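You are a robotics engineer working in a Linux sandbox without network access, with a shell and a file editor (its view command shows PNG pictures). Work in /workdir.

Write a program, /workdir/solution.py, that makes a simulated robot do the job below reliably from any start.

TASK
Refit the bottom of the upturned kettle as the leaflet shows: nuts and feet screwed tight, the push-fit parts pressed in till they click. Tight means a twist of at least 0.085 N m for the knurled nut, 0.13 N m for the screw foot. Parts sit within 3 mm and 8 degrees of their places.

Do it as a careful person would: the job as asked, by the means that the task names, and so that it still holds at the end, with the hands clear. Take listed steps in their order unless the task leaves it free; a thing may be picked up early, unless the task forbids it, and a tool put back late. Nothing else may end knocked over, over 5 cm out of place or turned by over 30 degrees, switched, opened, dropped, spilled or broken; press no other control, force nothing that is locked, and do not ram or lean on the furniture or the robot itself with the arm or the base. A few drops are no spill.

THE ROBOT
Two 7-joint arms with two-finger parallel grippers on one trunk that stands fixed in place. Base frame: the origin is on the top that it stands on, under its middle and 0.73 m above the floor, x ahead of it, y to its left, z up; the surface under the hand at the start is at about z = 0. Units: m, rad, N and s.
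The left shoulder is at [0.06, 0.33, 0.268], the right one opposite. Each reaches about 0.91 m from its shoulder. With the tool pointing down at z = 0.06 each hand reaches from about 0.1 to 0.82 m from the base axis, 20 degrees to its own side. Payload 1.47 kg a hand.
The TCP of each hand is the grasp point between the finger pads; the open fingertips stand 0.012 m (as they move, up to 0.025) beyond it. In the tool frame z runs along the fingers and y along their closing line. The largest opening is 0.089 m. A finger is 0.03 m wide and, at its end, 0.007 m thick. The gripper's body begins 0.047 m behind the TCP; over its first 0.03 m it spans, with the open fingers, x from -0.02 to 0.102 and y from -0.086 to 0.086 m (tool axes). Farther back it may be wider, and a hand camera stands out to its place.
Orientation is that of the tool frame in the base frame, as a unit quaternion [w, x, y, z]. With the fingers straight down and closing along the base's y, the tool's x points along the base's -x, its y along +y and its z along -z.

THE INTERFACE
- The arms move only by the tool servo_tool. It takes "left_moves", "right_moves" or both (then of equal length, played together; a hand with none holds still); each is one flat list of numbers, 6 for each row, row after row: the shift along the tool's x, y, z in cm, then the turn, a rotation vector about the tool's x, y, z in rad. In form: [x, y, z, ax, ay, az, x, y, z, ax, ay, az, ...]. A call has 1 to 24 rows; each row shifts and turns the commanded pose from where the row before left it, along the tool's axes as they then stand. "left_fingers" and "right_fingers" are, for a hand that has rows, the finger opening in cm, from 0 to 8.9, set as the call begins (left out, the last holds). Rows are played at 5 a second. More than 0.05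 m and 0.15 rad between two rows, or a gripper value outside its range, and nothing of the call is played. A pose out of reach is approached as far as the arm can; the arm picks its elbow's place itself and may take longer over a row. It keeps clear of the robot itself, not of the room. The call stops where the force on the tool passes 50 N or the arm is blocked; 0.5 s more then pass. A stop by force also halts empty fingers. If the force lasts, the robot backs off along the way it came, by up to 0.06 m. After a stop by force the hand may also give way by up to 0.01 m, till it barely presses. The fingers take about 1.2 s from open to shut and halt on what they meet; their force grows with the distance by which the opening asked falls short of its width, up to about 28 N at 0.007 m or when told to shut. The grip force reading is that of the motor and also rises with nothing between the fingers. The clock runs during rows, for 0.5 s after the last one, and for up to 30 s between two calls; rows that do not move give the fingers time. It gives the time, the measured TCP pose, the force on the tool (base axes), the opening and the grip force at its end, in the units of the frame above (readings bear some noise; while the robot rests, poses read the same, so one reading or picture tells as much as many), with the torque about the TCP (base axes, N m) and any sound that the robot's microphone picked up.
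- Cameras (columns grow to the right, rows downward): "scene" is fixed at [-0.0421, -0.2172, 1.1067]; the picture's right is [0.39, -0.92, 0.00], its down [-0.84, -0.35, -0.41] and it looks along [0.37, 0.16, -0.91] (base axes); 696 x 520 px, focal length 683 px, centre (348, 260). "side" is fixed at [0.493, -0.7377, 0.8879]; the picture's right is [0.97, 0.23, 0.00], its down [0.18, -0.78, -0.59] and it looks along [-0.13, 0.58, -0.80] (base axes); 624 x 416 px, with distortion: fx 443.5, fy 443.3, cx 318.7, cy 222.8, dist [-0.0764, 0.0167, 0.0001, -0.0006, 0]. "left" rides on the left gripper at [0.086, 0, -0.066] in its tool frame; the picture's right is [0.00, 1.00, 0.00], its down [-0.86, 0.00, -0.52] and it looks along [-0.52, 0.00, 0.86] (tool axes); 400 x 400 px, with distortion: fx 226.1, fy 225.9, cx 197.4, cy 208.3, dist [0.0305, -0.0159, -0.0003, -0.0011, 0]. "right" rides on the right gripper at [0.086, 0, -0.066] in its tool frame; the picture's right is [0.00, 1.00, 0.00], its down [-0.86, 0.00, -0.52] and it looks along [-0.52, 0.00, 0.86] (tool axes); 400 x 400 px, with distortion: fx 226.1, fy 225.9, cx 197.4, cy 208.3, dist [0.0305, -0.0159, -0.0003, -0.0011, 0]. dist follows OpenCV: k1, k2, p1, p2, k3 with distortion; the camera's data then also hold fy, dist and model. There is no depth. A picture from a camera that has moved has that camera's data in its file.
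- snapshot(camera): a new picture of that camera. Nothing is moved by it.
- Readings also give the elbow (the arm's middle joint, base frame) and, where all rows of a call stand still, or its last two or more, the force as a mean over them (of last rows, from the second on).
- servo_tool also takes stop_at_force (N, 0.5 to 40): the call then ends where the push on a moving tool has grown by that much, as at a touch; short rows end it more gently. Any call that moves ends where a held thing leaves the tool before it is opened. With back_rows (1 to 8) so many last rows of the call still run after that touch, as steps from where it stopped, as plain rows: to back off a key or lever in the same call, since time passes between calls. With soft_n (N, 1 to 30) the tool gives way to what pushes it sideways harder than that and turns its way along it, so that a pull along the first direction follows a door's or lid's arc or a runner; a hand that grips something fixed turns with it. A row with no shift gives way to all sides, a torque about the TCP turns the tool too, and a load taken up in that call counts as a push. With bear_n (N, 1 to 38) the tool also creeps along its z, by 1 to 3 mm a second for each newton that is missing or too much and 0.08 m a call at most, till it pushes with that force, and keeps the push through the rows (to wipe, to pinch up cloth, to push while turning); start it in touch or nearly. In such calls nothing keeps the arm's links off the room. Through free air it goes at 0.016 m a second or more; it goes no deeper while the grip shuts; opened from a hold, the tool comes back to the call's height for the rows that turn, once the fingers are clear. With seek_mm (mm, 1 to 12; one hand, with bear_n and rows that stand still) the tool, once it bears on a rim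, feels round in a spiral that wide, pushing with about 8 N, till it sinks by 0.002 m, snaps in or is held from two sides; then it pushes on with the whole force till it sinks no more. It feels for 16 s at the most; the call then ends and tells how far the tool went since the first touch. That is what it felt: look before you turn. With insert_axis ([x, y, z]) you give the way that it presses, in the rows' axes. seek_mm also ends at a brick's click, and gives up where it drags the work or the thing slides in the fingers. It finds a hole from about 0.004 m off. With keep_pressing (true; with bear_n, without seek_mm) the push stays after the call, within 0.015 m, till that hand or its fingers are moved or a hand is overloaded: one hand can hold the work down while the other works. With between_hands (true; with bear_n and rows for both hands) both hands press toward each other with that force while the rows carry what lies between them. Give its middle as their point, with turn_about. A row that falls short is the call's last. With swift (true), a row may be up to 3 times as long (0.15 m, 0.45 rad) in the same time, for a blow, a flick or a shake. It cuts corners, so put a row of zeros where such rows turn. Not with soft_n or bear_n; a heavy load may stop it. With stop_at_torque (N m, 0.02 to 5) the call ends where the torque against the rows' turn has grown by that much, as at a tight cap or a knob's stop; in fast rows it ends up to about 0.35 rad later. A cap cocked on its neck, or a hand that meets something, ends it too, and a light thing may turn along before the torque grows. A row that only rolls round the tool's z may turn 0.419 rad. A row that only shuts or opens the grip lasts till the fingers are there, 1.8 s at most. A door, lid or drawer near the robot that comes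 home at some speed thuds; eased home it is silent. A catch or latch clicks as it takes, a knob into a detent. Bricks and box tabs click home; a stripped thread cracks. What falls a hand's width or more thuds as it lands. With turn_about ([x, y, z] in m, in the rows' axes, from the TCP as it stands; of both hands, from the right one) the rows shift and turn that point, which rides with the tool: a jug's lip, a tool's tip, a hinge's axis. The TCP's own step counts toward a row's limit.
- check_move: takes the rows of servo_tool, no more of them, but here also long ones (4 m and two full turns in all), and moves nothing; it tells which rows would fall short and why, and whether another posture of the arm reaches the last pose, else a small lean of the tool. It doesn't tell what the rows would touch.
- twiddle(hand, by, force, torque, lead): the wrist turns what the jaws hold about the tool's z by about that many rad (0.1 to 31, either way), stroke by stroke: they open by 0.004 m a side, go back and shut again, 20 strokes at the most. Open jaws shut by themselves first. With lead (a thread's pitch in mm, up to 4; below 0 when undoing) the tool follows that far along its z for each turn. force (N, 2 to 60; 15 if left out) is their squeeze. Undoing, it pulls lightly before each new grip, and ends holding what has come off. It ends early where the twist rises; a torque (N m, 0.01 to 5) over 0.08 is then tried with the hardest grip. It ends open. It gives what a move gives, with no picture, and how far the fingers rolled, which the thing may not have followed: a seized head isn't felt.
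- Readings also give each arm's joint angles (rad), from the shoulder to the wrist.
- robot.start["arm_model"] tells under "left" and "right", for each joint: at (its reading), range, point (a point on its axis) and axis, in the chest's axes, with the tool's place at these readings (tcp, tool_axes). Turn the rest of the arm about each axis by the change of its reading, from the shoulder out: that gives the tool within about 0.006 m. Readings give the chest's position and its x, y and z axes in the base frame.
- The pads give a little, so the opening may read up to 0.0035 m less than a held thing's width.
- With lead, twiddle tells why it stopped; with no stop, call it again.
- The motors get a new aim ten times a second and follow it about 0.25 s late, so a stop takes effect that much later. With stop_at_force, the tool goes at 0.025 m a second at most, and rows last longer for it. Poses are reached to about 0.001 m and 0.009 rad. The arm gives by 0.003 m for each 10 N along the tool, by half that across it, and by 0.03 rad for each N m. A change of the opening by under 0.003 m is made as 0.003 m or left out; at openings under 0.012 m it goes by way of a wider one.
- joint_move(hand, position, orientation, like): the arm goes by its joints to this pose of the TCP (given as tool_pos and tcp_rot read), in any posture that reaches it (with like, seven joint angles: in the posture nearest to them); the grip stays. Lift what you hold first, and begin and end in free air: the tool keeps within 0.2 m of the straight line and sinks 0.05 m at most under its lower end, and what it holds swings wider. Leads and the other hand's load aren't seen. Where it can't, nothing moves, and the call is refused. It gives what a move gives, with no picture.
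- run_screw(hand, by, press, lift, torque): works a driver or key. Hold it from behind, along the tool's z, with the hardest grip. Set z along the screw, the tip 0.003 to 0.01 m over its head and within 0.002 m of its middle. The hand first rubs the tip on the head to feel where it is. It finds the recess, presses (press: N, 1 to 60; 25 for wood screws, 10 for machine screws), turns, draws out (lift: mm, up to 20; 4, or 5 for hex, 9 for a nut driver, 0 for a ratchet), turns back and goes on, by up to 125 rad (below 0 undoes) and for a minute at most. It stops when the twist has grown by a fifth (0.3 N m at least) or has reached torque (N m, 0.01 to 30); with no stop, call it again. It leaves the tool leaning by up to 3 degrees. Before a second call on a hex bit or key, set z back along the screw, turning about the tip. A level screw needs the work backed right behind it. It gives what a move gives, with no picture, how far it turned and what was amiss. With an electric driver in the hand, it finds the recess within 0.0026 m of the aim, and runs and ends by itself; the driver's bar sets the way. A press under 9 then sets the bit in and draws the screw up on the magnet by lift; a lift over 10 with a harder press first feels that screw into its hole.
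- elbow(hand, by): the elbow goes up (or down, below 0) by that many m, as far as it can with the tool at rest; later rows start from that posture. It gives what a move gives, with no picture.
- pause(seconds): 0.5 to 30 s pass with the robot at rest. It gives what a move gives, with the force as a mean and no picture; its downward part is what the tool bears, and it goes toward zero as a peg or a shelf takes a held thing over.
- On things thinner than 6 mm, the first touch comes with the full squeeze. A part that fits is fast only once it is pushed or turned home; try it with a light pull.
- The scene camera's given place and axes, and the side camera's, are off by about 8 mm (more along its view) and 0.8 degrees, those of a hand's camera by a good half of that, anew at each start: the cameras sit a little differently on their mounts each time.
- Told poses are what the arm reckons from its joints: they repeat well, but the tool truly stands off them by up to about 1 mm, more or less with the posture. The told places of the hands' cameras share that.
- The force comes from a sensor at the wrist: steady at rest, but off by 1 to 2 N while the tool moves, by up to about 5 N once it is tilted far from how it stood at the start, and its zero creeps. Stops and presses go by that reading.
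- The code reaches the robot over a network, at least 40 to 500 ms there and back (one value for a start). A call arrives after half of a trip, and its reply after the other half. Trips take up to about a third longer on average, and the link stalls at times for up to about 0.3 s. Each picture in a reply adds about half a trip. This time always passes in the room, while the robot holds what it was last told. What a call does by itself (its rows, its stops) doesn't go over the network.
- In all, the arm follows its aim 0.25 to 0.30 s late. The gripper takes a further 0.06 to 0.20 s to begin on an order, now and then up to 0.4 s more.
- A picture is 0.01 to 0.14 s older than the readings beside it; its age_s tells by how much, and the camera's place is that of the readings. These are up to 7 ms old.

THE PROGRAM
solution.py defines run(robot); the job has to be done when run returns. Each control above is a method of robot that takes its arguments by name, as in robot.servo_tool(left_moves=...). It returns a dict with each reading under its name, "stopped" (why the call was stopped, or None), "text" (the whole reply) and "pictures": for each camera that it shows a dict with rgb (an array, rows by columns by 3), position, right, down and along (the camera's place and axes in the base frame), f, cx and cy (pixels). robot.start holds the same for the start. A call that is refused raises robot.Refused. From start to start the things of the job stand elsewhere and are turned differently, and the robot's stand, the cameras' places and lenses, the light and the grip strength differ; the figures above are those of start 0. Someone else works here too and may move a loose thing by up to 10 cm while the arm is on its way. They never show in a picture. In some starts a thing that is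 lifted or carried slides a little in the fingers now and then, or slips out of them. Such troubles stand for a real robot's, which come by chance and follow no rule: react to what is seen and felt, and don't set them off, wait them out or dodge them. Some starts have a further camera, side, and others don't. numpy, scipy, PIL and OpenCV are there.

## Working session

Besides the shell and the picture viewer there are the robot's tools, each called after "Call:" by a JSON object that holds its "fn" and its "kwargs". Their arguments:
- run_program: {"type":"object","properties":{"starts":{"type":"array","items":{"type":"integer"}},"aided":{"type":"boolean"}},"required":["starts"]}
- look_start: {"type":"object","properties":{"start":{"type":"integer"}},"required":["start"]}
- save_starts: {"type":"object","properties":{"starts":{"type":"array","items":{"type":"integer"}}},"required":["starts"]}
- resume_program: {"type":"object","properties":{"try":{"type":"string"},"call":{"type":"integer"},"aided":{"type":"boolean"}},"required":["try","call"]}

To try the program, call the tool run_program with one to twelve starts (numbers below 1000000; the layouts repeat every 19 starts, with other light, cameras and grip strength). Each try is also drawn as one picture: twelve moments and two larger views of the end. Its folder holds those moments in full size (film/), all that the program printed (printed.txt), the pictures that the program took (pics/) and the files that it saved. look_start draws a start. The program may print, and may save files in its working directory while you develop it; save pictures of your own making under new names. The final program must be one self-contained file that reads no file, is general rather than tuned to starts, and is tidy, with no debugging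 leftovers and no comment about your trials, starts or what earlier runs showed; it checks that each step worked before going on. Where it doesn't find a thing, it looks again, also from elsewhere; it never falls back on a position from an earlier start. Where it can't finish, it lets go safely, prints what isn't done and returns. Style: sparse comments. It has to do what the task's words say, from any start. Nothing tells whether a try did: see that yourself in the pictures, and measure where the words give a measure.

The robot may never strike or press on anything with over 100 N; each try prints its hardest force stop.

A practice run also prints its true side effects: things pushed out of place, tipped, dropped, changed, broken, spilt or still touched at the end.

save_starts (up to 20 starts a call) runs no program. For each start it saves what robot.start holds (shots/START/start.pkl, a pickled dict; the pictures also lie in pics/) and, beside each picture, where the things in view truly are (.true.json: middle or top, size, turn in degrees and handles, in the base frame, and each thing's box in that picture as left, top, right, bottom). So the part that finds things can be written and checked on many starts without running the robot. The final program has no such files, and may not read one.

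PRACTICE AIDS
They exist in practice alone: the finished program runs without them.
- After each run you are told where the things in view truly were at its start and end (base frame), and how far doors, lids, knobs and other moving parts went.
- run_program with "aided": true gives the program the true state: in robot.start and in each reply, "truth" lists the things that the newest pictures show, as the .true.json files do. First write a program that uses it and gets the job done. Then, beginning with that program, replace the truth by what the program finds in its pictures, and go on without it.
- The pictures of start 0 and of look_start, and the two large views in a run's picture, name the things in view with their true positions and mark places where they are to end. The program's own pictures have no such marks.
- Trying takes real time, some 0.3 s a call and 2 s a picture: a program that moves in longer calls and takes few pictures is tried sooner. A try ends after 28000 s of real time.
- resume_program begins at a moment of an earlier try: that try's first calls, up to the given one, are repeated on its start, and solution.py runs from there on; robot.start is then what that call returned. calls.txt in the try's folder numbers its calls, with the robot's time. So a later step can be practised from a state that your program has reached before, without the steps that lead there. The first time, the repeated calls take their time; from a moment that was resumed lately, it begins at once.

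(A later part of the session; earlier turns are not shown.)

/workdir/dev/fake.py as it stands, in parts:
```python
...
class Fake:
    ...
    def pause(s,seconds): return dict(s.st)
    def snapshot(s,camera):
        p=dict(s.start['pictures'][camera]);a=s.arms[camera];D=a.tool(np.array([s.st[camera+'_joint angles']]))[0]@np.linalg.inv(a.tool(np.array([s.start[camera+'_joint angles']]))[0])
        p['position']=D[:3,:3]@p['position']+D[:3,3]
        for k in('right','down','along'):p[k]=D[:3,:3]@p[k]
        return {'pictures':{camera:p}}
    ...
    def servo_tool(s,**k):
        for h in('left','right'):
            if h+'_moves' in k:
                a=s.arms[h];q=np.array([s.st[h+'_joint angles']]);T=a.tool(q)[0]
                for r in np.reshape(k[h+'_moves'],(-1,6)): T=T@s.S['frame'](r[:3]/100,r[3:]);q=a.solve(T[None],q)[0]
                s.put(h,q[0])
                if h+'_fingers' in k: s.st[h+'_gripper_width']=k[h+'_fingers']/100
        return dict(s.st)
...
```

Call:
{"fn": "run_program", "kwargs": {"starts": [138,139,140,141,142,143,144,145,146,147,148,149]}}

```text
start 138: the program ran to its end; ended at 2263 s after 1231 calls; force stops 1, the hardest at 50 N; side effects: none; picture: runs/059_start138/film.png
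truly, at the start (base frame, m): thermal cut-out middle [0.459, 0.178, 0.007], turned -116.0 degrees; kettle control middle [0.368, 0.099, 0.015], turned -90.0 degrees; ceramic spacer middle [0.307, 0.039, 0.007], turned 91.0 degrees; ceramic spacer middle [0.459, 0.248, 0.007], turned 99.0 degrees; steam pipe middle [0.512, 0.105, 0.013], turned 66.0 degrees; coupler seal middle [0.296, -0.028, 0.006], turned 176.0 degrees; bottom cover middle [0.573, -0.351, 0.022], turned 151.0 degrees; knurled nut middle [0.573, 0.042, 0.006], turned -142.0 degrees; knurled nut middle [0.557, 0.229, 0.006], turned -116.0 degrees; red link middle [0.542, 0.153, 0.006], turned 151.0 degrees; blue link middle [0.273, 0.268, 0.006], turned -29.0 degrees; pilot light middle [0.392, 0.212, 0.006], turned 40.0 degrees; switch arm middle [0.394, 0.342, 0.005], turned -14.0 degrees; switch paddle middle [0.263, -0.112, 0.006], turned 126.0 degrees; screw foot middle [0.261, 0.077, 0.007], turned 70.0 degrees; screw foot middle [0.409, -0.233, 0.007], turned 2.0 degrees
truly, at the end (base frame, m): thermal cut-out middle [0.455, -0.018, 0.161], turned -133.0 degrees; kettle control middle [0.456, -0.018, 0.182], turned -90.0 degrees; ceramic spacer middle [0.491, -0.018, 0.161], turned 21.0 degrees; coupler seal middle [0.456, -0.019, 0.177], turned -135.0 degrees; bottom cover middle [0.455, -0.018, 0.177], turned -91.0 degrees; knurled nut middle [0.42, -0.018, 0.177], turned 138.0 degrees; knurled nut middle [0.49, -0.019, 0.177], turned -134.0 degrees; red link middle [0.44, 0.012, 0.166], turned 90.0 degrees; pilot light middle [0.476, -0.05, 0.166], turned -31.0 degrees; switch arm middle [0.455, -0.082, 0.167], turned -89.0 degrees; switch paddle middle [0.455, -0.108, 0.179],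 turned 2.0 degrees; screw foot middle [0.456, 0.043, 0.197], turned 46.0 degrees; screw foot middle [0.508, -0.049, 0.197], turned 9.0 degrees; screw foot middle [0.402, -0.048, 0.197], turned 10.0 degrees; vent cap middle [0.426, -0.051, 0.193], turned 46.0 degrees
Setback: stopped (left hand): the held thing left the tool; the commanded pose is now the measured one
Setback: the red link slipped out
Tightened to (N m): knurled nut 0.16, knurled nut 0.16, screw foot 0.27, screw foot 0.26, screw foot 0.22
All parts are fitted.

start 139: the program ran to its end; ended at 1822 s after 1199 calls; force stops 0; side effects: none; picture: runs/059_start139/film.png
truly, at the start (base frame, m): thermal cut-out middle [0.192, 0.22, 0.007], turned -143.0 degrees; kettle control middle [0.528, 0.249, 0.015], turned 102.0 degrees; ceramic spacer middle [0.272, -0.109, 0.007], turned 6.0 degrees; ceramic spacer middle [0.51, 0.11, 0.007], turned 155.0 degrees; steam pipe middle [0.448, 0.221, 0.013], turned 33.0 degrees; coupler seal middle [0.347, -0.137, 0.006], turned 173.0 degrees; bottom cover middle [0.472, -0.375, 0.022], turned -154.0 degrees; knurled nut middle [0.472, 0.134, 0.006], turned -18.0 degrees; knurled nut middle [0.283, 0.174, 0.006], turned 18.0 degrees; red link middle [0.503, 0.348, 0.006], turned -15.0 degrees; blue link middle [0.321, -0.047, 0.006], turned -103.0 degrees; pilot light middle [0.213, 0.058, 0.006], turned 21.0 degrees; switch arm middle [0.576, 0.15, 0.005], turned -82.0 degrees; switch paddle middle [0.22, -0.197, 0.006], turned -80.0 degrees; screw foot middle [0.261, -0.265, 0.007], turned 20.0 degrees; screw foot middle [0.296, -0.165, 0.007], turned 150.0 degrees
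truly, at the end (base frame, m): thermal cut-out middle [0.455, -0.071, 0.161], turned 173.0 degrees; kettle control middle [0.455, -0.071, 0.182], turned 90.0 degrees; steam pipe middle [0.434, -0.102, 0.167], turned 4.0 degrees; coupler seal middle [0.456, -0.072, 0.177], turned -103.0 degrees; bottom cover middle [0.455, -0.072, 0.177], turned -90.0 degrees; red link middle [0.44, -0.041, 0.166], turned 91.0 degrees; blue link middle [0.47, -0.041, 0.166], turned -90.0 degrees; pilot light middle [0.476, -0.102, 0.166], turned -104.0 degrees; switch arm middle [0.455, -0.135, 0.167], turned -89.0 degrees; switch paddle middle [0.456, -0.161, 0.179], turned -89.0 degrees; screw foot middle [0.402, -0.101, 0.197], turned 28.0 degrees; screw foot middle [0.455, -0.01, 0.197], turned 157.0 degrees; screw foot middle [0.508, -0.101, 0.197], turned 81.0 degrees; vent cap middle [0.427, -0.105, 0.193], turned -74.0 degrees
Tightened to (N m): knurled nut 0.16, knurled nut 0.17, screw foot 0.24, screw foot 0.28, screw foot 0.31
All parts are fitted.

start 140: the program ran to its end; ended at 2358 s after 1458 calls; force stops 0; side effects: none; picture: runs/059_start140/film.png
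truly, at the start (base frame, m): thermal cut-out middle [0.218, -0.105, 0.007], turned -83.0 degrees; kettle control middle [0.442, 0.149, 0.015], turned -2.0 degrees; ceramic spacer middle [0.264, -0.045, 0.007], turned -54.0 degrees; ceramic spacer middle [0.528, -0.053, 0.007], turned 164.0 degrees; steam pipe middle [0.446, 0.005, 0.013], turned -120.0 degrees; coupler seal middle [0.551, -0.232, 0.006], turned -76.0 degrees; bottom cover middle [0.473, -0.342, 0.022], turned 91.0 degrees; knurled nut middle [0.195, 0.218, 0.006], turned 67.0 degrees; knurled nut middle [0.096, -0.033, 0.006], turned 19.0 degrees; red link middle [0.368, -0.002, 0.006], turned 165.0 degrees; blue link middle [0.285, -0.274, 0.006], turned -175.0 degrees; pilot light middle [0.328, 0.155, 0.01], turned 17.0 degrees; switch arm middle [0.145, -0.187, 0.005], turned 100.0 degrees; switch paddle middle [0.541, -0.001, 0.006], turned 107.0 degrees; screw foot middle [0.232, -0.295, 0.007], turned -68.0 degrees; screw foot middle [0.226, -0.002, 0.007], turned 40.0 degrees
truly, at the end (base frame, m): thermal cut-out middle [0.406, -0.119, 0.161], turned -67.0 degrees; kettle control middle [0.405, -0.119, 0.182], turned 90.0 degrees; coupler seal middle [0.405, -0.119, 0.177], turned -92.0 degrees; bottom cover middle [0.406, -0.119, 0.177], turned -90.0 degrees; red link middle [0.39, -0.089, 0.166], turned -90.0 degrees; blue link middle [0.42, -0.089, 0.166], turned -90.0 degrees; switch arm middle [0.406, -0.183, 0.167], turned -90.0 degrees; switch paddle middle [0.406, -0.209, 0.179], turned 89.0 degrees; screw foot middle [0.458, -0.149, 0.197], turned -41.0 degrees; screw foot middle [0.405, -0.058, 0.197], turned 6.0 degrees; screw foot middle [0.353, -0.15, 0.197], turned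 148.0 degrees; vent cap middle [0.378, -0.152, 0.193], turned 177.0 degrees
Setback: the kettle control does not go onto its seat
Tightened to (N m): knurled nut 0.18, knurled nut 0.15, screw foot 0.24, screw foot 0.24, screw foot 0.25
All parts are fitted.

start 141: the program ran to its end; ended at 2287 s after 1406 calls; force stops 0; side effects: none; picture: runs/059_start141/film.png
truly, at the start (base frame, m): thermal cut-out middle [0.518, -0.183, 0.007], turned 144.0 degrees; kettle control middle [0.319, 0.27, 0.015], turned 55.0 degrees; ceramic spacer middle [0.373, -0.191, 0.007], turned 94.0 degrees; ceramic spacer middle [0.444, 0.04, 0.007], turned 47.0 degrees; steam pipe middle [0.407, 0.391, 0.013], turned -137.0 degrees; coupler seal middle [0.056, 0.06, 0.006], turned 138.0 degrees; bottom cover middle [0.293, -0.339, 0.022], turned -34.0 degrees; knurled nut middle [0.46, -0.07, 0.006], turned -93.0 degrees; knurled nut middle [0.506, 0.038, 0.006], turned -86.0 degrees; red link middle [0.496, -0.123, 0.006], turned 31.0 degrees; blue link middle [0.147, -0.046, 0.006], turned -71.0 degrees; pilot light middle [0.618, 0.126, 0.006], turned -45.0 degrees; switch arm middle [0.296, 0.167, 0.005], turned 81.0 degrees; switch paddle middle [0.505, 0.228, 0.006], turned 117.0 degrees; screw foot middle [0.17, -0.081, 0.007], turned -163.0 degrees; screw foot middle [0.047, -0.146, 0.007], turned -54.0 degrees
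truly, at the end (base frame, m): thermal cut-out middle [0.344, -0.017, 0.161], turned 144.0 degrees; kettle control middle [0.343, -0.016, 0.182], turned 46.0 degrees; ceramic spacer middle [0.368, -0.041, 0.161], turned 120.0 degrees; steam pipe middle [0.307, -0.023, 0.167], turned 103.0 degrees; coupler seal middle [0.344, -0.015, 0.177], turned -39.0 degrees; bottom cover middle [0.343, -0.017, 0.177], turned -135.0 degrees; red link middle [0.354, 0.015, 0.166], turned -134.0 degrees; blue link middle [0.376, -0.006, 0.166], turned -134.0 degrees; pilot light middle [0.337, -0.053, 0.166], turned -132.0 degrees; switch arm middle [0.299, -0.062, 0.167], turned -135.0 degrees; switch paddle middle [0.28, -0.08, 0.179], turned -136.0 degrees; screw foot middle [0.387, 0.027, 0.197], turned -135.0 degrees; screw foot middle [0.36, -0.075, 0.197], turned -27.0 degrees; screw foot middle [0.285, -0.001, 0.197], turned -117.0 degrees; vent cap middle [0.3, -0.02, 0.193], turned 112.0 degrees
Setback: the fingers did not close on the ceramic spacer
Tightened to (N m): knurled nut 0.23, knurled nut 0.23, screw foot 0.24, screw foot 0.26, screw foot 0.21
All parts are fitted.

start 142: the program ran to its end; ended at 2222 s after 1217 calls; force stops 0; side effects: none; picture: runs/059_start142/film.png
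truly, at the start (base frame, m): thermal cut-out middle [0.424, 0.182, 0.007], turned -10.0 degrees; kettle control middle [0.595, 0.003, 0.015], turned -96.0 degrees; ceramic spacer middle [0.47, 0.37, 0.007], turned 179.0 degrees; ceramic spacer middle [0.231, -0.066, 0.007], turned -81.0 degrees; steam pipe middle [0.281, 0.018, 0.013], turned 121.0 degrees; coupler seal middle [0.366, -0.195, 0.006], turned 9.0 degrees; bottom cover middle [0.491, -0.341, 0.022], turned 77.0 degrees; knurled nut middle [0.351, 0.38, 0.006], turned -56.0 degrees; knurled nut middle [0.495, 0.294, 0.006], turned -111.0 degrees; red link middle [0.423, 0.319, 0.006], turned 124.0 degrees; blue link middle [0.302, 0.344, 0.006], turned -34.0 degrees; pilot light middle [0.108, 0.2, 0.006], turned -90.0 degrees; switch arm middle [0.234, 0.125, 0.005], turned -87.0 degrees; switch paddle middle [0.172, -0.103, 0.006], turned -52.0 degrees; screw foot middle [0.551, -0.072, 0.007], turned 65.0 degrees; screw foot middle [0.151, -0.235, 0.007], turned 26.0 degrees
truly, at the end (base frame, m): kettle control middle [0.407, -0.019, 0.182], turned -91.0 degrees; ceramic spacer middle [0.442, -0.02, 0.161], turned 127.0 degrees; ceramic spacer middle [0.372, -0.019, 0.161], turned -113.0 degrees; steam pipe middle [0.385, -0.05, 0.167], turned 94.0 degrees; coupler seal middle [0.407, -0.019, 0.177], turned -29.0 degrees; bottom cover middle [0.406, -0.019, 0.177], turned -91.0 degrees; knurled nut middle [0.441, -0.02, 0.177], turned -38.0 degrees; red link middle [0.392, 0.011, 0.166], turned 90.0 degrees; blue link middle [0.422, 0.011, 0.166], turned -91.0 degrees; pilot light middle [0.427, -0.051, 0.166], turned -56.0 degrees; switch arm middle [0.405, -0.083, 0.167], turned -91.0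 degrees; switch paddle middle [0.405, -0.109, 0.179], turned 89.0 degrees; screw foot middle [0.407, 0.042, 0.197], turned 77.0 degrees; screw foot middle [0.353, -0.049, 0.197], turned 32.0 degrees; screw foot middle [0.459, -0.05, 0.197], turned 118.0 degrees; vent cap middle [0.378, -0.052, 0.193], turned 178.0 degrees
Tightened to (N m): knurled nut 0.23, knurled nut 0.15, screw foot 0.23, screw foot 0.34, screw foot 0.21
All parts are fitted.

start 143: the program ran to its end; ended at 1895 s after 1312 calls; force stops 0; side effects: none; picture: runs/059_start143/film.png
truly, at the start (base frame, m): thermal cut-out middle [0.407, 0.191, 0.007], turned 53.0 degrees; kettle control middle [0.459, 0.259, 0.015], turned 9.0 degrees; ceramic spacer middle [0.435, 0.353, 0.007], turned -60.0 degrees; ceramic spacer middle [0.383, 0.296, 0.007], turned 120.0 degrees; steam pipe middle [0.27, 0.197, 0.013], turned -86.0 degrees; coupler seal middle [0.612, -0.025, 0.006], turned -147.0 degrees; bottom cover middle [0.413, -0.368, 0.022], turned -109.0 degrees; knurled nut middle [0.545, 0.319, 0.006], turned 152.0 degrees; knurled nut middle [0.517, 0.257, 0.006], turned 81.0 degrees; red link middle [0.502, 0.152, 0.006], turned 67.0 degrees; blue link middle [0.4, 0.401, 0.006], turned 2.0 degrees; pilot light middle [0.451, 0.141, 0.006], turned 140.0 degrees; switch arm middle [0.216, -0.027, 0.005], turned -12.0 degrees; switch paddle middle [0.171, 0.085, 0.006], turned 45.0 degrees; screw foot middle [0.415, -0.183, 0.007], turned 147.0 degrees; screw foot middle [0.64, 0.026, 0.007], turned -134.0 degrees
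truly, at the end (base frame, m): kettle control middle [0.455, 0.031, 0.182], turned -91.0 degrees; ceramic spacer middle [0.42, 0.032, 0.161], turned -97.0 degrees; coupler seal middle [0.455, 0.031, 0.177], turned 174.0 degrees; bottom cover middle [0.455, 0.031, 0.177], turned -91.0 degrees; knurled nut middle [0.49, 0.031, 0.177], turned 67.0 degrees; blue link middle [0.47, 0.061, 0.166], turned 89.0 degrees; switch arm middle [0.454, -0.033, 0.167], turned -92.0 degrees; switch paddle middle [0.453, -0.059, 0.179], turned -92.0 degrees; screw foot middle [0.402, 0.001, 0.197], turned 154.0 degrees; screw foot middle [0.507, 0.0, 0.197], turned -175.0 degrees; screw foot middle [0.455, 0.092, 0.197], turned 177.0 degrees; vent cap middle [0.426, -0.002, 0.193], turned 70.0 degrees
Tightened to (N m): knurled nut 0.19, knurled nut 0.17, screw foot 0.23, screw foot 0.34, screw foot 0.27
All parts are fitted.

start 144: the program ran to its end; ended at 2323 s after 1209 calls; force stops 1, the hardest at 50 N; side effects: none; picture: runs/059_start144/film.png
truly, at the start (base frame, m): thermal cut-out middle [0.492, 0.116, 0.007], turned -2.0 degrees; kettle control middle [0.539, 0.137, 0.015], turned -179.0 degrees; ceramic spacer middle [0.483, 0.315, 0.007], turned -151.0 degrees; ceramic spacer middle [0.27, -0.055, 0.007], turned 13.0 degrees; steam pipe middle [0.498, 0.055, 0.013], turned 0.0 degrees; coupler seal middle [0.304, -0.19, 0.006], turned 63.0 degrees; bottom cover middle [0.629, -0.313, 0.022], turned -117.0 degrees; knurled nut middle [0.326, 0.155, 0.006], turned 31.0 degrees; knurled nut middle [0.503, 0.257, 0.006], turned -43.0 degrees; red link middle [0.597, -0.049, 0.006], turned -156.0 degrees; blue link middle [0.312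, 0.031, 0.006], turned -128.0 degrees; pilot light middle [0.393, 0.378, 0.006], turned 129.0 degrees; switch arm middle [0.415, -0.242, 0.005], turned 15.0 degrees; switch paddle middle [0.237, 0.029, 0.006], turned 86.0 degrees; screw foot middle [0.26, -0.101, 0.007], turned 85.0 degrees; screw foot middle [0.329, -0.367, 0.007], turned 62.0 degrees
truly, at the end (base frame, m): thermal cut-out middle [0.456, -0.069, 0.161], turned -2.0 degrees; kettle control middle [0.455, -0.069, 0.182], turned 89.0 degrees; ceramic spacer middle [0.491, -0.07, 0.161], turned -16.0 degrees; coupler seal middle [0.456, -0.069, 0.177], turned 151.0 degrees; bottom cover middle [0.456, -0.069, 0.177], turned -91.0 degrees; knurled nut middle [0.491, -0.069, 0.177], turned 29.0 degrees; knurled nut middle [0.421, -0.069, 0.177], turned -105.0 degrees; red link middle [0.441, -0.039, 0.166], turned -90.0 degrees; blue link middle [0.471, -0.039, 0.166], turned -90.0 degrees; pilot light middle [0.477, -0.1, 0.167], turned -8.0 degrees; switch arm middle [0.456, -0.133, 0.167], turned -90.0 degrees; switch paddle middle [0.456, -0.159, 0.179], turned -1.0 degrees; screw foot middle [0.456, -0.008, 0.197], turned 111.0 degrees; screw foot middle [0.403, -0.099, 0.197], turned 100.0 degrees; screw foot middle [0.508, -0.1, 0.197], turned -137.0 degrees; vent cap middle [0.428, -0.102, 0.193], turned -11.0 degrees
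Tightened to (N m): knurled nut 0.18, knurled nut 0.15, screw foot 0.24, screw foot 0.30, screw foot 0.28
All parts are fitted.

start 145: the program ran to its end; ended at 625 s after 434 calls; force stops 0; side effects: none; picture: runs/059_start145/film.png
truly, at the start (base frame, m): thermal cut-out middle [0.315, -0.139, 0.007], turned -117.0 degrees; kettle control middle [0.508, 0.16, 0.015], turned 108.0 degrees; ceramic spacer middle [0.334, -0.197, 0.007], turned -112.0 degrees; ceramic spacer middle [0.655, -0.045, 0.007], turned -161.0 degrees; steam pipe middle [0.527, 0.226, 0.013], turned 148.0 degrees; coupler seal middle [0.506, -0.307, 0.006], turned -95.0 degrees; bottom cover middle [0.631, -0.155, 0.022], turned -92.0 degrees; knurled nut middle [0.474, 0.041, 0.006], turned -73.0 degrees; knurled nut middle [0.211, -0.055, 0.006], turned -60.0 degrees; red link middle [0.172, -0.184, 0.006], turned -133.0 degrees; blue link middle [0.273, 0.054, 0.006], turned -58.0 degrees; pilot light middle [0.384, 0.053, 0.006], turned -69.0 degrees; switch arm middle [0.435, 0.275, 0.005], turned -57.0 degrees; switch paddle middle [0.296, -0.233, 0.006], turned 171.0 degrees; screw foot middle [0.252, -0.316, 0.007], turned 10.0 degrees; screw foot middle [0.285, -0.03, 0.007], turned -112.0 degrees
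truly, at the end (base frame, m): thermal cut-out middle [0.453, -0.07, 0.161], turned -130.0 degrees; kettle control middle [0.452, -0.071, 0.183], turned 90.0 degrees; ceramic spacer middle [0.488, -0.07, 0.161], turned -128.0 degrees; ceramic spacer middle [0.418, -0.071, 0.161], turned -81.0 degrees; steam pipe middle [0.433, -0.101, 0.167], turned 102.0 degrees; coupler seal middle [0.506, -0.307, 0.006], turned -95.0 degrees; bottom cover middle [0.631, -0.155, 0.022], turned -92.0 degrees; knurled nut middle [0.211, -0.055, 0.006], turned -60.0 degrees; red link middle [0.438, -0.041, 0.166], turned -89.0 degrees; blue link middle [0.468, -0.04, 0.166], turned 90.0 degrees; pilot light middle [0.475, -0.101, 0.167], turned -34.0 degrees; switch arm middle [0.435, 0.275, 0.005], turned -57.0 degrees; switch paddle middle [0.296, -0.233, 0.006], turned 171.0 degrees; screw foot middle [0.252, -0.316, 0.007], turned 10.0 degrees; screw foot middle [0.285, -0.03, 0.007], turned -112.0 degrees; screw foot middle [0.22, -0.208, 0.007], turned 147.0 degrees
Stopped: the kettle control stays too high, and sticks
Tightened to (N m): nothing
Not done: kettle control, knurled nut, knurled nut, coupler seal, switch arm, bottom cover, screw foot, screw foot, screw foot, switch paddle, vent cap

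start 146: the program ran to its end; ended at 1998 s after 1310 calls; force stops 0; side effects: none; picture: runs/059_start146/film.png
truly, at the start (base frame, m): thermal cut-out middle [0.43, 0.288, 0.007], turned -137.0 degrees; kettle control middle [0.533, 0.172, 0.015], turned 103.0 degrees; ceramic spacer middle [0.671, -0.12, 0.007], turned -24.0 degrees; ceramic spacer middle [0.167, 0.035, 0.007], turned -172.0 degrees; steam pipe middle [0.16, 0.094, 0.013], turned -103.0 degrees; coupler seal middle [0.307, -0.163, 0.006], turned 180.0 degrees; bottom cover middle [0.539, -0.401, 0.022], turned 53.0 degrees; knurled nut middle [0.547, 0.038, 0.006], turned 89.0 degrees; knurled nut middle [0.493, 0.098, 0.006], turned 47.0 degrees; red link middle [0.442, 0.173, 0.006], turned -68.0 degrees; blue link middle [0.253, 0.221, 0.006], turned 128.0 degrees; pilot light middle [0.646, -0.057, 0.006], turned 71.0 degrees; switch arm middle [0.359, -0.233, 0.005], turned -24.0 degrees; switch paddle middle [0.462, 0.051, 0.006], turned 1.0 degrees; screw foot middle [0.125, -0.174, 0.007], turned 177.0 degrees; screw foot middle [0.185, -0.294, 0.007], turned 85.0 degrees
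truly, at the end (base frame, m): thermal cut-out middle [0.456, -0.071, 0.161], turned -171.0 degrees; kettle control middle [0.456, -0.07, 0.182], turned 89.0 degrees; steam pipe middle [0.435, -0.101, 0.167], turned 150.0 degrees; coupler seal middle [0.456, -0.071, 0.177], turned -101.0 degrees; bottom cover middle [0.456, -0.07, 0.177], turned -91.0 degrees; knurled nut middle [0.421, -0.07, 0.177], turned 23.0 degrees; knurled nut middle [0.491, -0.071, 0.177], turned 49.0 degrees; red link middle [0.441, -0.04, 0.166], turned 90.0 degrees; blue link middle [0.471, -0.041, 0.166], turned 89.0 degrees; pilot light middle [0.477, -0.102, 0.166], turned -37.0 degrees; switch arm middle [0.455, -0.134, 0.167], turned -90.0 degrees; switch paddle middle [0.455, -0.16, 0.179], turned -1.0 degrees; screw foot middle [0.508, -0.102, 0.197], turned -113.0 degrees; screw foot middle [0.457, -0.009, 0.197], turned 109.0 degrees; screw foot middle [0.403, -0.1, 0.197], turned -1.0 degrees; vent cap middle [0.428, -0.103, 0.193], turned 157.0 degrees
Setback: the bottom cover stays too high
Tightened to (N m): knurled nut 0.16, knurled nut 0.17, screw foot 0.23, screw foot 0.24, screw foot 0.24
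All parts are fitted.

start 147: the program ran to its end; ended at 2422 s after 1266 calls; force stops 0; side effects: none; picture: runs/059_start147/film.png
truly, at the start (base frame, m): thermal cut-out middle [0.542, 0.242, 0.007], turned 29.0 degrees; kettle control middle [0.415, 0.12, 0.015], turned 57.0 degrees; ceramic spacer middle [0.548, -0.078, 0.007], turned -73.0 degrees; ceramic spacer middle [0.6, -0.188, 0.007], turned -110.0 degrees; steam pipe middle [0.345, 0.166, 0.013], turned -102.0 degrees; coupler seal middle [0.214, -0.042, 0.006], turned -25.0 degrees; bottom cover middle [0.283, -0.444, 0.022], turned 151.0 degrees; knurled nut middle [0.451, 0.272, 0.006], turned -164.0 degrees; knurled nut middle [0.343, 0.315, 0.006], turned 43.0 degrees; red link middle [0.514, 0.121, 0.006], turned -45.0 degrees; blue link middle [0.228, 0.367, 0.006], turned 13.0 degrees; pilot light middle [0.401, 0.056, 0.006], turned -38.0 degrees; switch arm middle [0.392, -0.277, 0.005], turned -32.0 degrees; switch paddle middle [0.191, 0.034, 0.006], turned 159.0 degrees; screw foot middle [0.262, -0.102, 0.007], turned -174.0 degrees; screw foot middle [0.529, -0.032, 0.007], turned 27.0 degrees
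truly, at the end (base frame, m): thermal cut-out middle [0.406, -0.069, 0.161], turned 1.0 degrees; kettle control middle [0.406, -0.068, 0.182], turned 89.0 degrees; ceramic spacer middle [0.441, -0.069, 0.161], turned -79.0 degrees; ceramic spacer middle [0.371, -0.068, 0.161], turned -124.0 degrees; steam pipe middle [0.384, -0.099, 0.167], turned -116.0 degrees; coupler seal middle [0.407, -0.068, 0.177], turned -83.0 degrees; bottom cover middle [0.406, -0.068, 0.177], turned -90.0 degrees; knurled nut middle [0.371, -0.068, 0.177], turned -157.0 degrees; red link middle [0.391, -0.038, 0.166], turned -90.0 degrees; blue link middle [0.421, -0.039, 0.166], turned 90.0 degrees; switch arm middle [0.405, -0.133, 0.167], turned -91.0 degrees; switch paddle middle [0.404, -0.159, 0.179], turned 89.0 degrees; screw foot middle [0.458, -0.1, 0.197], turned -65.0 degrees; screw foot middle [0.407, -0.008, 0.197], turned -56.0 degrees; screw foot middle [0.352, -0.098, 0.197], turned 41.0 degrees; vent cap middle [0.377, -0.101, 0.193], turned 54.0 degrees
Setback: stopped (right hand): the held thing left the tool; the commanded pose is now the measured one
Setback: the switch arm slipped out
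Tightened to (N m): knurled nut 0.17, knurled nut 0.16, screw foot 0.32, screw foot 0.32, screw foot 0.33
All parts are fitted.

start 148: the program ran to its end; ended at 2260 s after 1247 calls; force stops 0; side effects: none; picture: runs/059_start148/film.png
truly, at the start (base frame, m): thermal cut-out middle [0.542, 0.269, 0.007], turned 100.0 degrees; kettle control middle [0.489, 0.092, 0.015], turned 110.0 degrees; ceramic spacer middle [0.354, 0.355, 0.007], turned -163.0 degrees; ceramic spacer middle [0.589, -0.178, 0.007], turned -105.0 degrees; steam pipe middle [0.386, 0.386, 0.013], turned -156.0 degrees; coupler seal middle [0.203, -0.276, 0.006], turned -75.0 degrees; bottom cover middle [0.477, -0.369, 0.022], turned 62.0 degrees; knurled nut middle [0.573, -0.097, 0.006], turned -89.0 degrees; knurled nut middle [0.304, 0.253, 0.006], turned 142.0 degrees; red link middle [0.227, 0.019, 0.006], turned 4.0 degrees; blue link middle [0.556, 0.159, 0.006], turned 111.0 degrees; pilot light middle [0.311, -0.1, 0.006], turned -20.0 degrees; switch arm middle [0.152, 0.075, 0.005], turned -148.0 degrees; switch paddle middle [0.566, 0.064, 0.006], turned -126.0 degrees; screw foot middle [0.259, -0.278, 0.007], turned -152.0 degrees; screw foot middle [0.633, -0.198, 0.007], turned -107.0 degrees
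truly, at the end (base frame, m): thermal cut-out middle [0.455, -0.069, 0.161], turned 56.0 degrees; kettle control middle [0.455, -0.07, 0.182], turned 89.0 degrees; ceramic spacer middle [0.49, -0.07, 0.161], turned 151.0 degrees; ceramic spacer middle [0.42, -0.069, 0.161], turned -110.0 degrees; steam pipe middle [0.434, -0.1, 0.167], turned 128.0 degrees; coupler seal middle [0.455, -0.07, 0.177], turned -62.0 degrees; bottom cover middle [0.456, -0.07, 0.177], turned -90.0 degrees; knurled nut middle [0.42, -0.069, 0.177], turned -47.0 degrees; knurled nut middle [0.49, -0.07, 0.177], turned 49.0 degrees; red link middle [0.44, -0.039, 0.166], turned 89.0 degrees; pilot light middle [0.476, -0.1, 0.166], turned -86.0 degrees; switch arm middle [0.454, -0.133, 0.167], turned -91.0 degrees; switch paddle middle [0.454, -0.159, 0.179], turned -92.0 degrees; screw foot middle [0.456, -0.008, 0.197], turned -82.0 degrees; screw foot middle [0.508, -0.1, 0.197], turned -113.0 degrees; screw foot middle [0.402, -0.099, 0.197], turned 69.0 degrees
Setback: the fingers did not close on the screw foot
Tightened to (N m): knurled nut 0.15, knurled nut 0.16, screw foot 0.26, screw foot 0.23, screw foot 0.31
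All parts are fitted.

start 149: the program ran to its end; ended at 1964 s after 1186 calls; force stops 0; side effects: none; picture: runs/059_start149/film.png
truly, at the start (base frame, m): thermal cut-out middle [0.633, -0.035, 0.007], turned -3.0 degrees; kettle control middle [0.51, 0.181, 0.015], turned 2.0 degrees; ceramic spacer middle [0.601, -0.204, 0.007], turned 136.0 degrees; ceramic spacer middle [0.337, 0.384, 0.007], turned 79.0 degrees; steam pipe middle [0.241, 0.124, 0.013], turned -115.0 degrees; coupler seal middle [0.204, -0.326, 0.006], turned -67.0 degrees; bottom cover middle [0.5, -0.36, 0.022], turned 19.0 degrees; knurled nut middle [0.586, 0.009, 0.006], turned 171.0 degrees; knurled nut middle [0.442, 0.187, 0.006], turned -133.0 degrees; red link middle [0.316, -0.137, 0.006], turned -67.0 degrees; blue link middle [0.177, 0.035, 0.006], turned 32.0 degrees; pilot light middle [0.215, -0.072, 0.006], turned 96.0 degrees; switch arm middle [0.524, 0.079, 0.005], turned 49.0 degrees; switch paddle middle [0.294, -0.08, 0.006], turned -143.0 degrees; screw foot middle [0.319, 0.036, 0.007], turned -34.0 degrees; screw foot middle [0.291, -0.039, 0.007], turned 7.0 degrees
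truly, at the end (base frame, m): thermal cut-out middle [0.456, -0.07, 0.161], turned 13.0 degrees; kettle control middle [0.456, -0.07, 0.182], turned -91.0 degrees; steam pipe middle [0.435, -0.101, 0.167], turned -132.0 degrees; coupler seal middle [0.457, -0.071, 0.177], turned -109.0 degrees; bottom cover middle [0.456, -0.07, 0.177], turned -92.0 degrees; red link middle [0.442, -0.04, 0.166], turned 89.0 degrees; blue link middle [0.472, -0.041, 0.166], turned 89.0 degrees; pilot light middle [0.477, -0.102, 0.166], turned 35.0 degrees; switch arm middle [0.455, -0.135, 0.167], turned -91.0 degrees; switch paddle middle [0.454, -0.161, 0.179], turned 179.0 degrees; screw foot middle [0.458, -0.01, 0.197], turned -39.0 degrees; screw foot middle [0.508, -0.102, 0.197], turned -72.0 degrees; screw foot middle [0.403, -0.1, 0.197], turned -133.0 degrees; vent cap middle [0.427, -0.102, 0.193], turned 102.0 degrees
Tightened to (N m): knurled nut 0.15, knurled nut 0.21, screw foot 0.22, screw foot 0.24, screw foot 0.23
All parts are fitted.
```

```bash
cd /workdir; ls runs/059_start145 runs/059_start145/film; ls runs/059_start145/pics | tail -5; tail -42 runs/059_start145/calls.txt | cut -c1-330
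```

```text
runs/059_start145:
calls.txt
film
film.png
pics
printed.txt
solution.py

runs/059_start145/film:
00_0s.png
01_27s.png
02_56s.png
03_106s.png
04_134s.png
05_167s.png
06_217s.png
07_274s.png
08_341s.png
09_421s.png
10_521s.png
11_625s.png
449_left.png
459_left.json
459_left.png
462_left.json
462_left.png
393 559.4 s servo_tool
394 560.2 s servo_tool
395 561.0 s servo_tool
396 561.9 s servo_tool
397 562.7 s servo_tool
398 563.5 s servo_tool
399 564.5 s servo_tool
400 566.7 s servo_tool
401 567.8 s pause
402 567.9 s snapshot
403 569.9 s servo_tool
404 572.2 s joint_move
405 574.4 s joint_move
406 575.4 s pause
407 575.5 s snapshot
408 578.4 s servo_tool
409 580.0 s servo_tool
410 581.0 s servo_tool
411 582.5 s servo_tool
412 583.7 s servo_tool
413 585.2 s joint_move
414 587.3 s joint_move
415 588.4 s pause
416 588.5 s snapshot
417 590.6 s servo_tool
418 591.6 s pause
419 591.7 s snapshot
420 593.1 s servo_tool
421 594.1 s servo_tool
422 595.1 s servo_tool
423 596.1 s servo_tool
424 597.2 s pause
425 598.3 s servo_tool
426 616.1 s servo_tool
427 617.0 s servo_tool
428 617.8 s servo_tool
429 619.6 s servo_tool
430 620.5 s servo_tool
431 621.7 s servo_tool
432 622.5 s servo_tool
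433 623.5 s servo_tool
434 625.4 s joint_move
```

View /workdir/runs/059_start145/film.png

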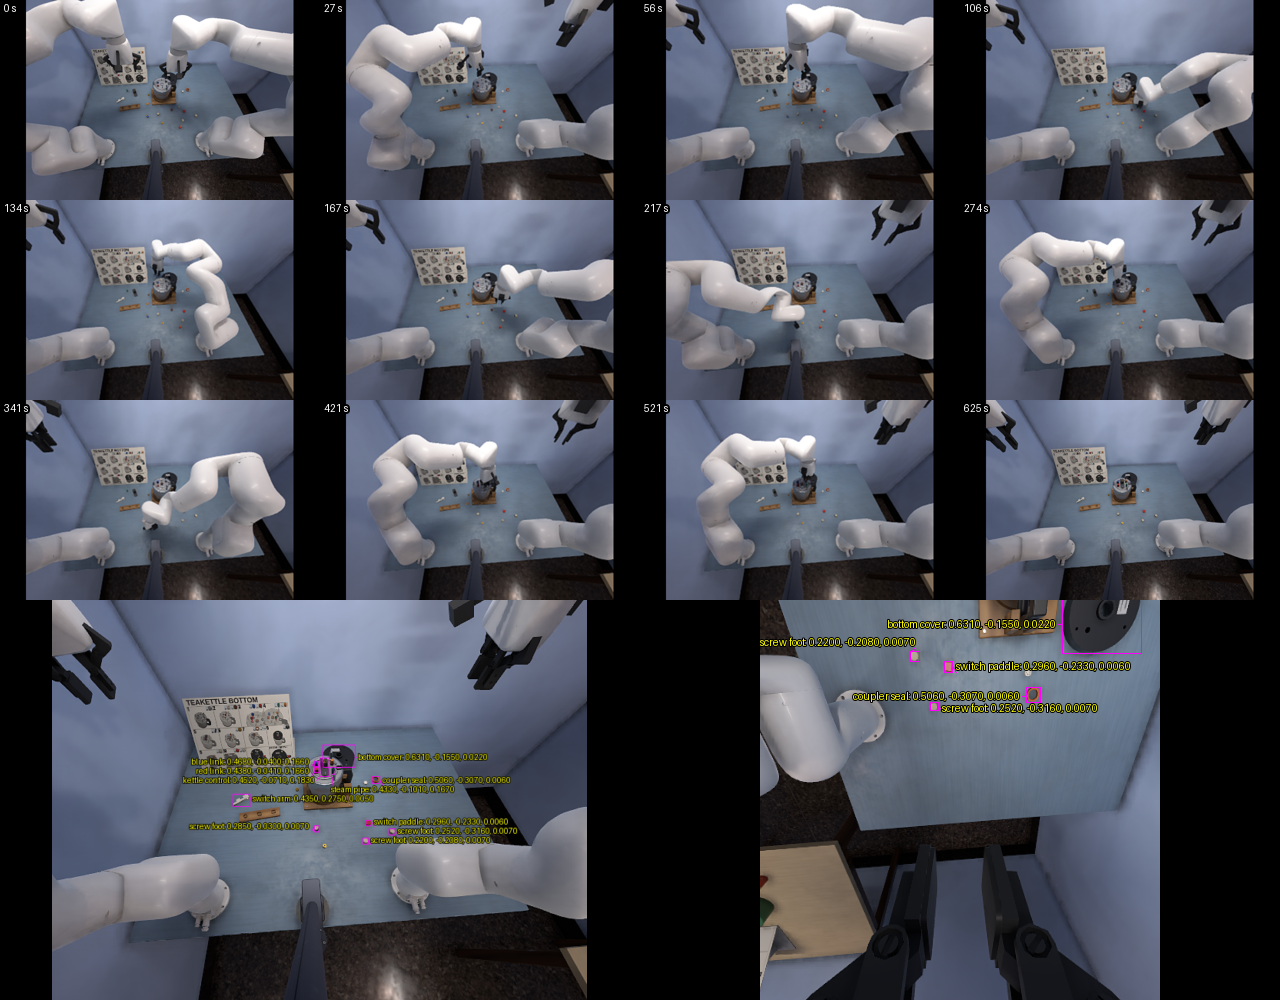

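```bash
cd /workdir && ls runs/059_start145/pics/*.png | tail -6; python3 - <<'E'
import cv2,glob,numpy as np
fs=sorted(glob.glob('runs/059_start145/pics/*.png'))[-4:]
ims=[cv2.resize(cv2.imread(f),(700,700),interpolation=cv2.INTER_CUBIC) for f in fs]
cv2.imwrite('/tmp/a.png',np.vstack([np.hstack(ims[:2]),np.hstack(ims[2:])]))
E
grep -v "servo_tool$\|pause$\|snapshot$\|joint_move$" runs/059_start138/calls.txt runs/059_start144/calls.txt | head; cat dev/res.py
```

```text
runs/059_start145/pics/405_left.png
runs/059_start145/pics/408_left.png
runs/059_start145/pics/444_left.png
runs/059_start145/pics/449_left.png
runs/059_start145/pics/459_left.png
runs/059_start145/pics/462_left.png
"""res.py RUN n 'body of work(self)' : builds solution.py to resume from picture n of a run."""
import sys,pickle,base64,zlib,glob,re
run,n,body=sys.argv[1],int(sys.argv[2]),sys.argv[3]
p=pickle.load(open(f'/workdir/runs/{run}/v{n:03d}.pkl','rb'))
blob=base64.b64encode(zlib.compress(pickle.dumps((p['scene'],p['hand'],p['state'],pickle.load(open(f'/workdir/runs/{run}/model.pkl','rb')))))).decode()
src=''.join(open(f).read() for f in sorted(glob.glob('/workdir/dev/src/*.py')))+open('/workdir/dev/x_keep.py').read()
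src+=f'''
import base64
SC, HAND, STATE, MODEL = pickle.loads(zlib.decompress(base64.b64decode("{blob}")))
KN = {{k.name: k for k in KINDS + [COVER]}}
_run = run
def run(robot):
    class R:
        Refused = robot.Refused
        start = {{**STATE, **robot.start, 'arm_model': MODEL}}
        def __getattr__(self, name): return getattr(robot, name)
    _run(R())
def work(self):
    b, sc = self, SC
    b.kettle, b.leaflet, b.walls, b.room, b.bare = sc['kettle'], sc['leaflet'], sc['walls'], sc['room'], sc['bare']
    b.fitted = STEPS[:sc['fitted']]; b.loose = [Thing(KN[k], T, t) for k, T, t in sc['loose']]
    for a, q in zip(b.arms, sc['parking']): a.lens = sc['lens'][a.name]; a.parking = q
    arm = b.arms[HAND == 'right']; step = STEPS[min(sc['fitted'], 17)]
    if sc['held']: t = Thing(KN[sc['held'][0]], sc['held'][1], 1); t.width = sc['held'][2]; arm.hold(t)
    self.look(self.other(arm)); self.look(arm)
'''+''.join('    '+l+'\n' for l in body.split('\n'))+'Fitter.work = work\n'
open('/workdir/solution.py','w').write(src);compile(src,'s','exec')
print([l for l in open(f'/workdir/runs/{run}/log.txt') if f'[v{n:03d}' in l])
```

View /tmp/a.png

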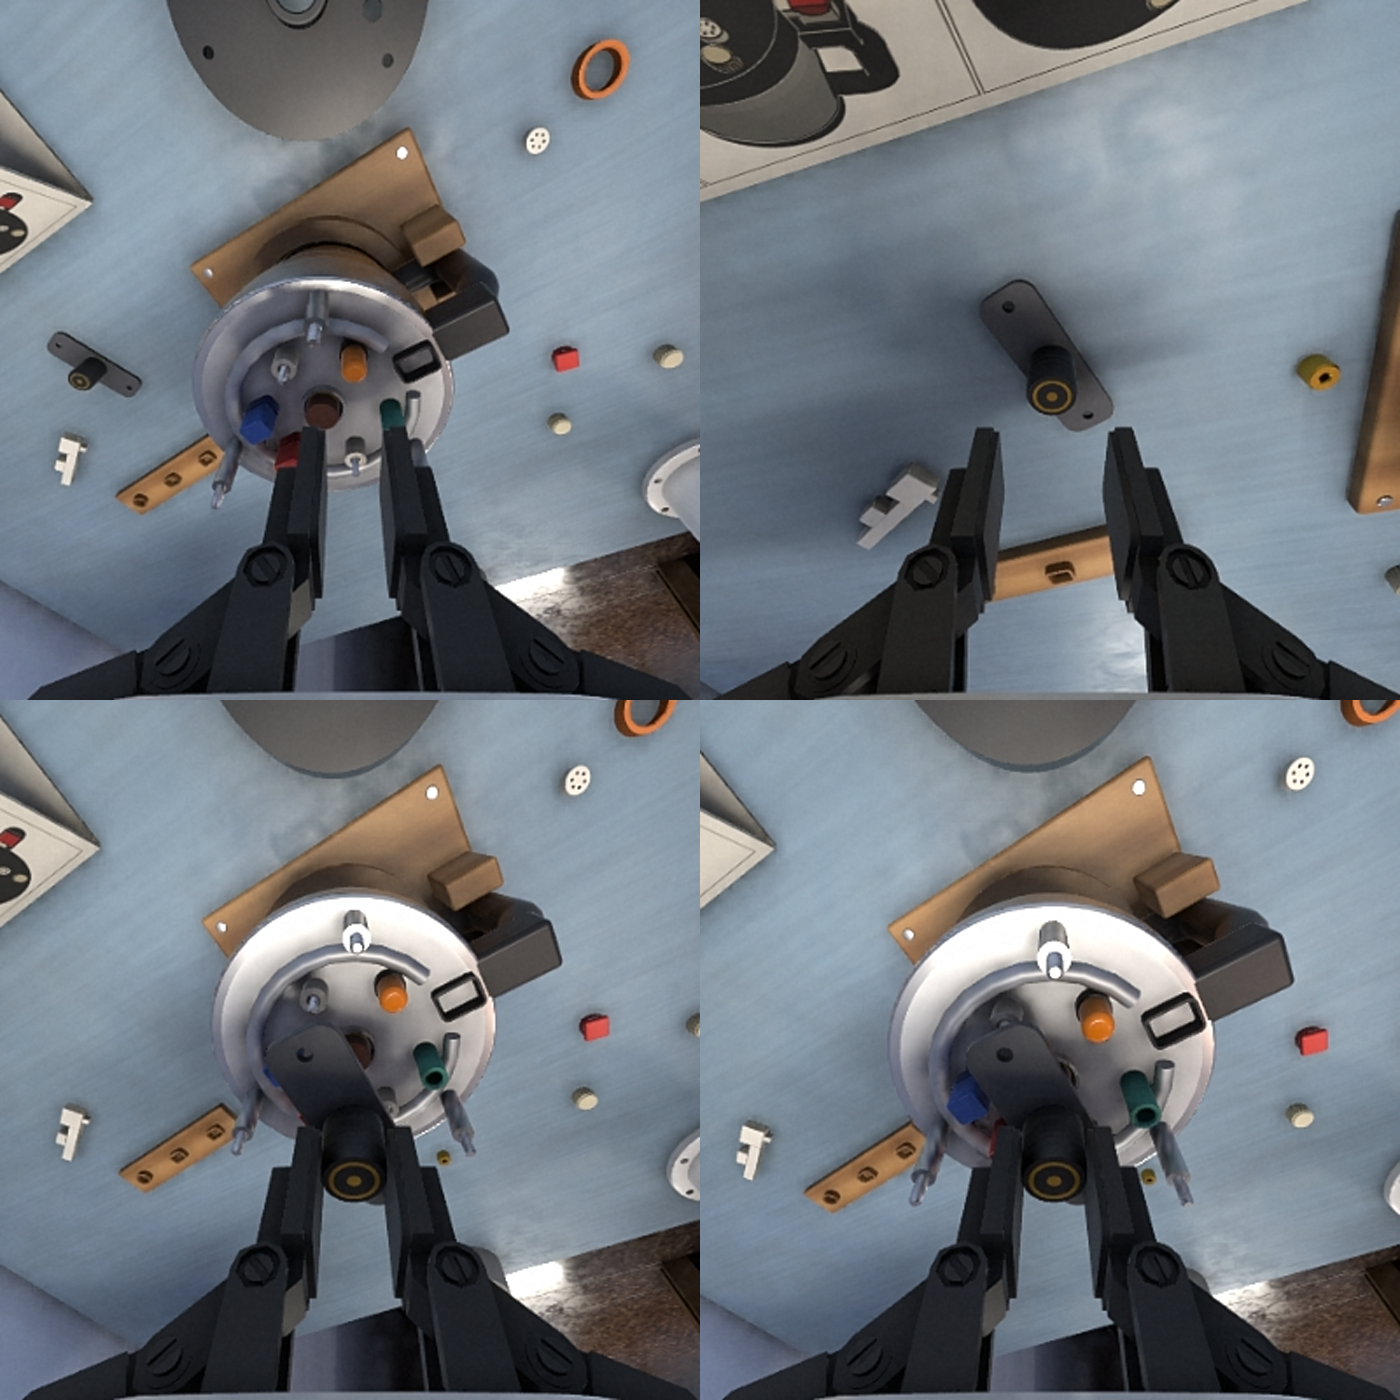

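```bash
cd /workdir && cat > dev/x_probe.py <<'E'


def run(robot):
    import pickle, glob
    class R:
        Refused = robot.Refused
        start = dict(robot.start)
        def __getattr__(self, name): return getattr(robot, name)
    print(robot.start['text'][:900])
    r = robot.pause(seconds=0.5)
    def show(tag, r): print(tag, r['left_tool_pos'], r['left_tcp_rot'], r['left_ft_force'], r['left_torque'], r['left_gripper_width'])
    show('rest', r)
    robot.snapshot(camera='left')
    for i in range(2):
        show('down', robot.servo_tool(left_moves=[0, 0, 0.1, 0, 0, 0, 0, 0, 0, 0, 0, 0]))
    for i in range(2):
        show('up', robot.servo_tool(left_moves=[0, 0, -0.1, 0, 0, 0, 0, 0, 0, 0, 0, 0]))
    show('open', robot.servo_tool(left_moves=[0] * 6, left_fingers=2.8))
    robot.pause(seconds=0.5); robot.snapshot(camera='left')
E
cp dev/x_probe.py solution.py
```

```text
(no output)
```

Call:
{"fn": "resume_program", "kwargs": {"try": "059_start145", "call": 426}}

```text
start 145: the program ran to its end; ended at 624 s after 9 calls; force stops 0; side effects: none; picture: runs/060_start145/film.png
truly, at the start (base frame, m): thermal cut-out middle [0.315, -0.139, 0.007], turned -117.0 degrees; kettle control middle [0.508, 0.16, 0.015], turned 108.0 degrees; ceramic spacer middle [0.334, -0.197, 0.007], turned -112.0 degrees; ceramic spacer middle [0.655, -0.045, 0.007], turned -161.0 degrees; steam pipe middle [0.527, 0.226, 0.013], turned 148.0 degrees; coupler seal middle [0.506, -0.307, 0.006], turned -95.0 degrees; bottom cover middle [0.631, -0.155, 0.022], turned -92.0 degrees; knurled nut middle [0.474, 0.041, 0.006], turned -73.0 degrees; knurled nut middle [0.211, -0.055, 0.006], turned -60.0 degrees; red link middle [0.172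, -0.184, 0.006], turned -133.0 degrees; blue link middle [0.273, 0.054, 0.006], turned -58.0 degrees; pilot light middle [0.384, 0.053, 0.006], turned -69.0 degrees; switch arm middle [0.435, 0.275, 0.005], turned -57.0 degrees; switch paddle middle [0.296, -0.233, 0.006], turned 171.0 degrees; screw foot middle [0.252, -0.316, 0.007], turned 10.0 degrees; screw foot middle [0.285, -0.03, 0.007], turned -112.0 degrees
truly, at the end (base frame, m): thermal cut-out middle [0.454, -0.07, 0.161], turned -130.0 degrees; kettle control middle [0.453, -0.071, 0.183], turned 90.0 degrees; ceramic spacer middle [0.489, -0.07, 0.161], turned -129.0 degrees; ceramic spacer middle [0.419, -0.072, 0.161], turned -82.0 degrees; steam pipe middle [0.433, -0.102, 0.167], turned 101.0 degrees; coupler seal middle [0.506, -0.307, 0.006], turned -95.0 degrees; bottom cover middle [0.631, -0.155, 0.022], turned -92.0 degrees; knurled nut middle [0.211, -0.055, 0.006], turned -60.0 degrees; red link middle [0.438, -0.041, 0.166], turned -90.0 degrees; blue link middle [0.468, -0.041, 0.166], turned 90.0 degrees; pilot light middle [0.475, -0.102, 0.167], turned -34.0 degrees; switch arm middle [0.435, 0.275, 0.005], turned -57.0 degrees; switch paddle middle [0.296, -0.233, 0.006], turned 171.0 degrees; screw foot middle [0.252, -0.316, 0.007], turned 10.0 degrees; screw foot middle [0.285, -0.03, 0.007], turned -112.0 degrees; screw foot middle [0.22, -0.208, 0.007], turned 147.0 degrees
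time_s: 616.1
left_tool_pos: [0.4528, -0.0708, 0.2125]
left_tcp_rot: [0.002, 0.967, -0.256, 0.004]
left_ft_force: [2.1, -2.3, 3.5]
left_mean force: [0.18, 0.67, 5.19]
left_torque: [-0.07, -0.21, 0.14]
left_gripper_width: 0.0217
left_gripper_force: 27.6
left_joint angles: [0.766, 0.311, 0.033, 1.689, -0.012, 1.133, 0.284]
left_elbow: [0.1591, 0.2322, 0.5312]
right_tool_pos: [0.286, -0.3299, 0.5847]
right_tcp_rot: [0.014, 0.731, 0.682, 0.014]
right_ft_force: [-0.2, -0.6, 0.2]
right_mean force: [-0.29, -0.63, 0.15]
right_torque: [0.09, -0.01, 0.01]
right_gripper_width: 0.0236
right_gripper_force: 0.1
right_joint angles: [0.021, -0.449, -0.01, 1.349, -0.005, 2.203, -1.492]
right_elbow: [-0.0202, -0.3319, 0.5552]
left joints allow a turn about the tool's z of: [3.491, -2.793]
the left tool went since the first touch: [-0.0009, 0.0005, -0.0002]
chest position: [-0.0001, -0.0, 0.2682]
chest axe
rest [0.4527, -0.0707, 0.2125] [0.002, 0.967, -0.256, 0.004] [2.1, -2.3, 3.6] [-0.05, -0.17, 0.15] 0.0217
down [0.4527, -0.0707, 0.2124] [0.001, 0.968, -0.252, 0.003] [2.3, -1.0, 5.1] [0.01, -0.17, 0.0] 0.0217
down [0.4527, -0.0706, 0.2124] [0.002, 0.968, -0.252, 0.003] [0.0, 0.4, 7.5] [0.12, 0.0, -0.02] 0.0217
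up [0.4527, -0.0707, 0.2124] [0.002, 0.968, -0.252, 0.004] [0.1, 0.6, 7.5] [0.07, 0.01, -0.02] 0.0217
up [0.4527, -0.0706, 0.2124] [0.002, 0.968, -0.252, 0.004] [0.5, -0.4, 5.8] [0.09, -0.04, -0.03] 0.0217
open [0.4526, -0.0707, 0.2123] [0.001, 0.968, -0.252, 0.004] [-0.5, -0.2, -0.2] [0.03, -0.09, -0.01] 0.0276
```

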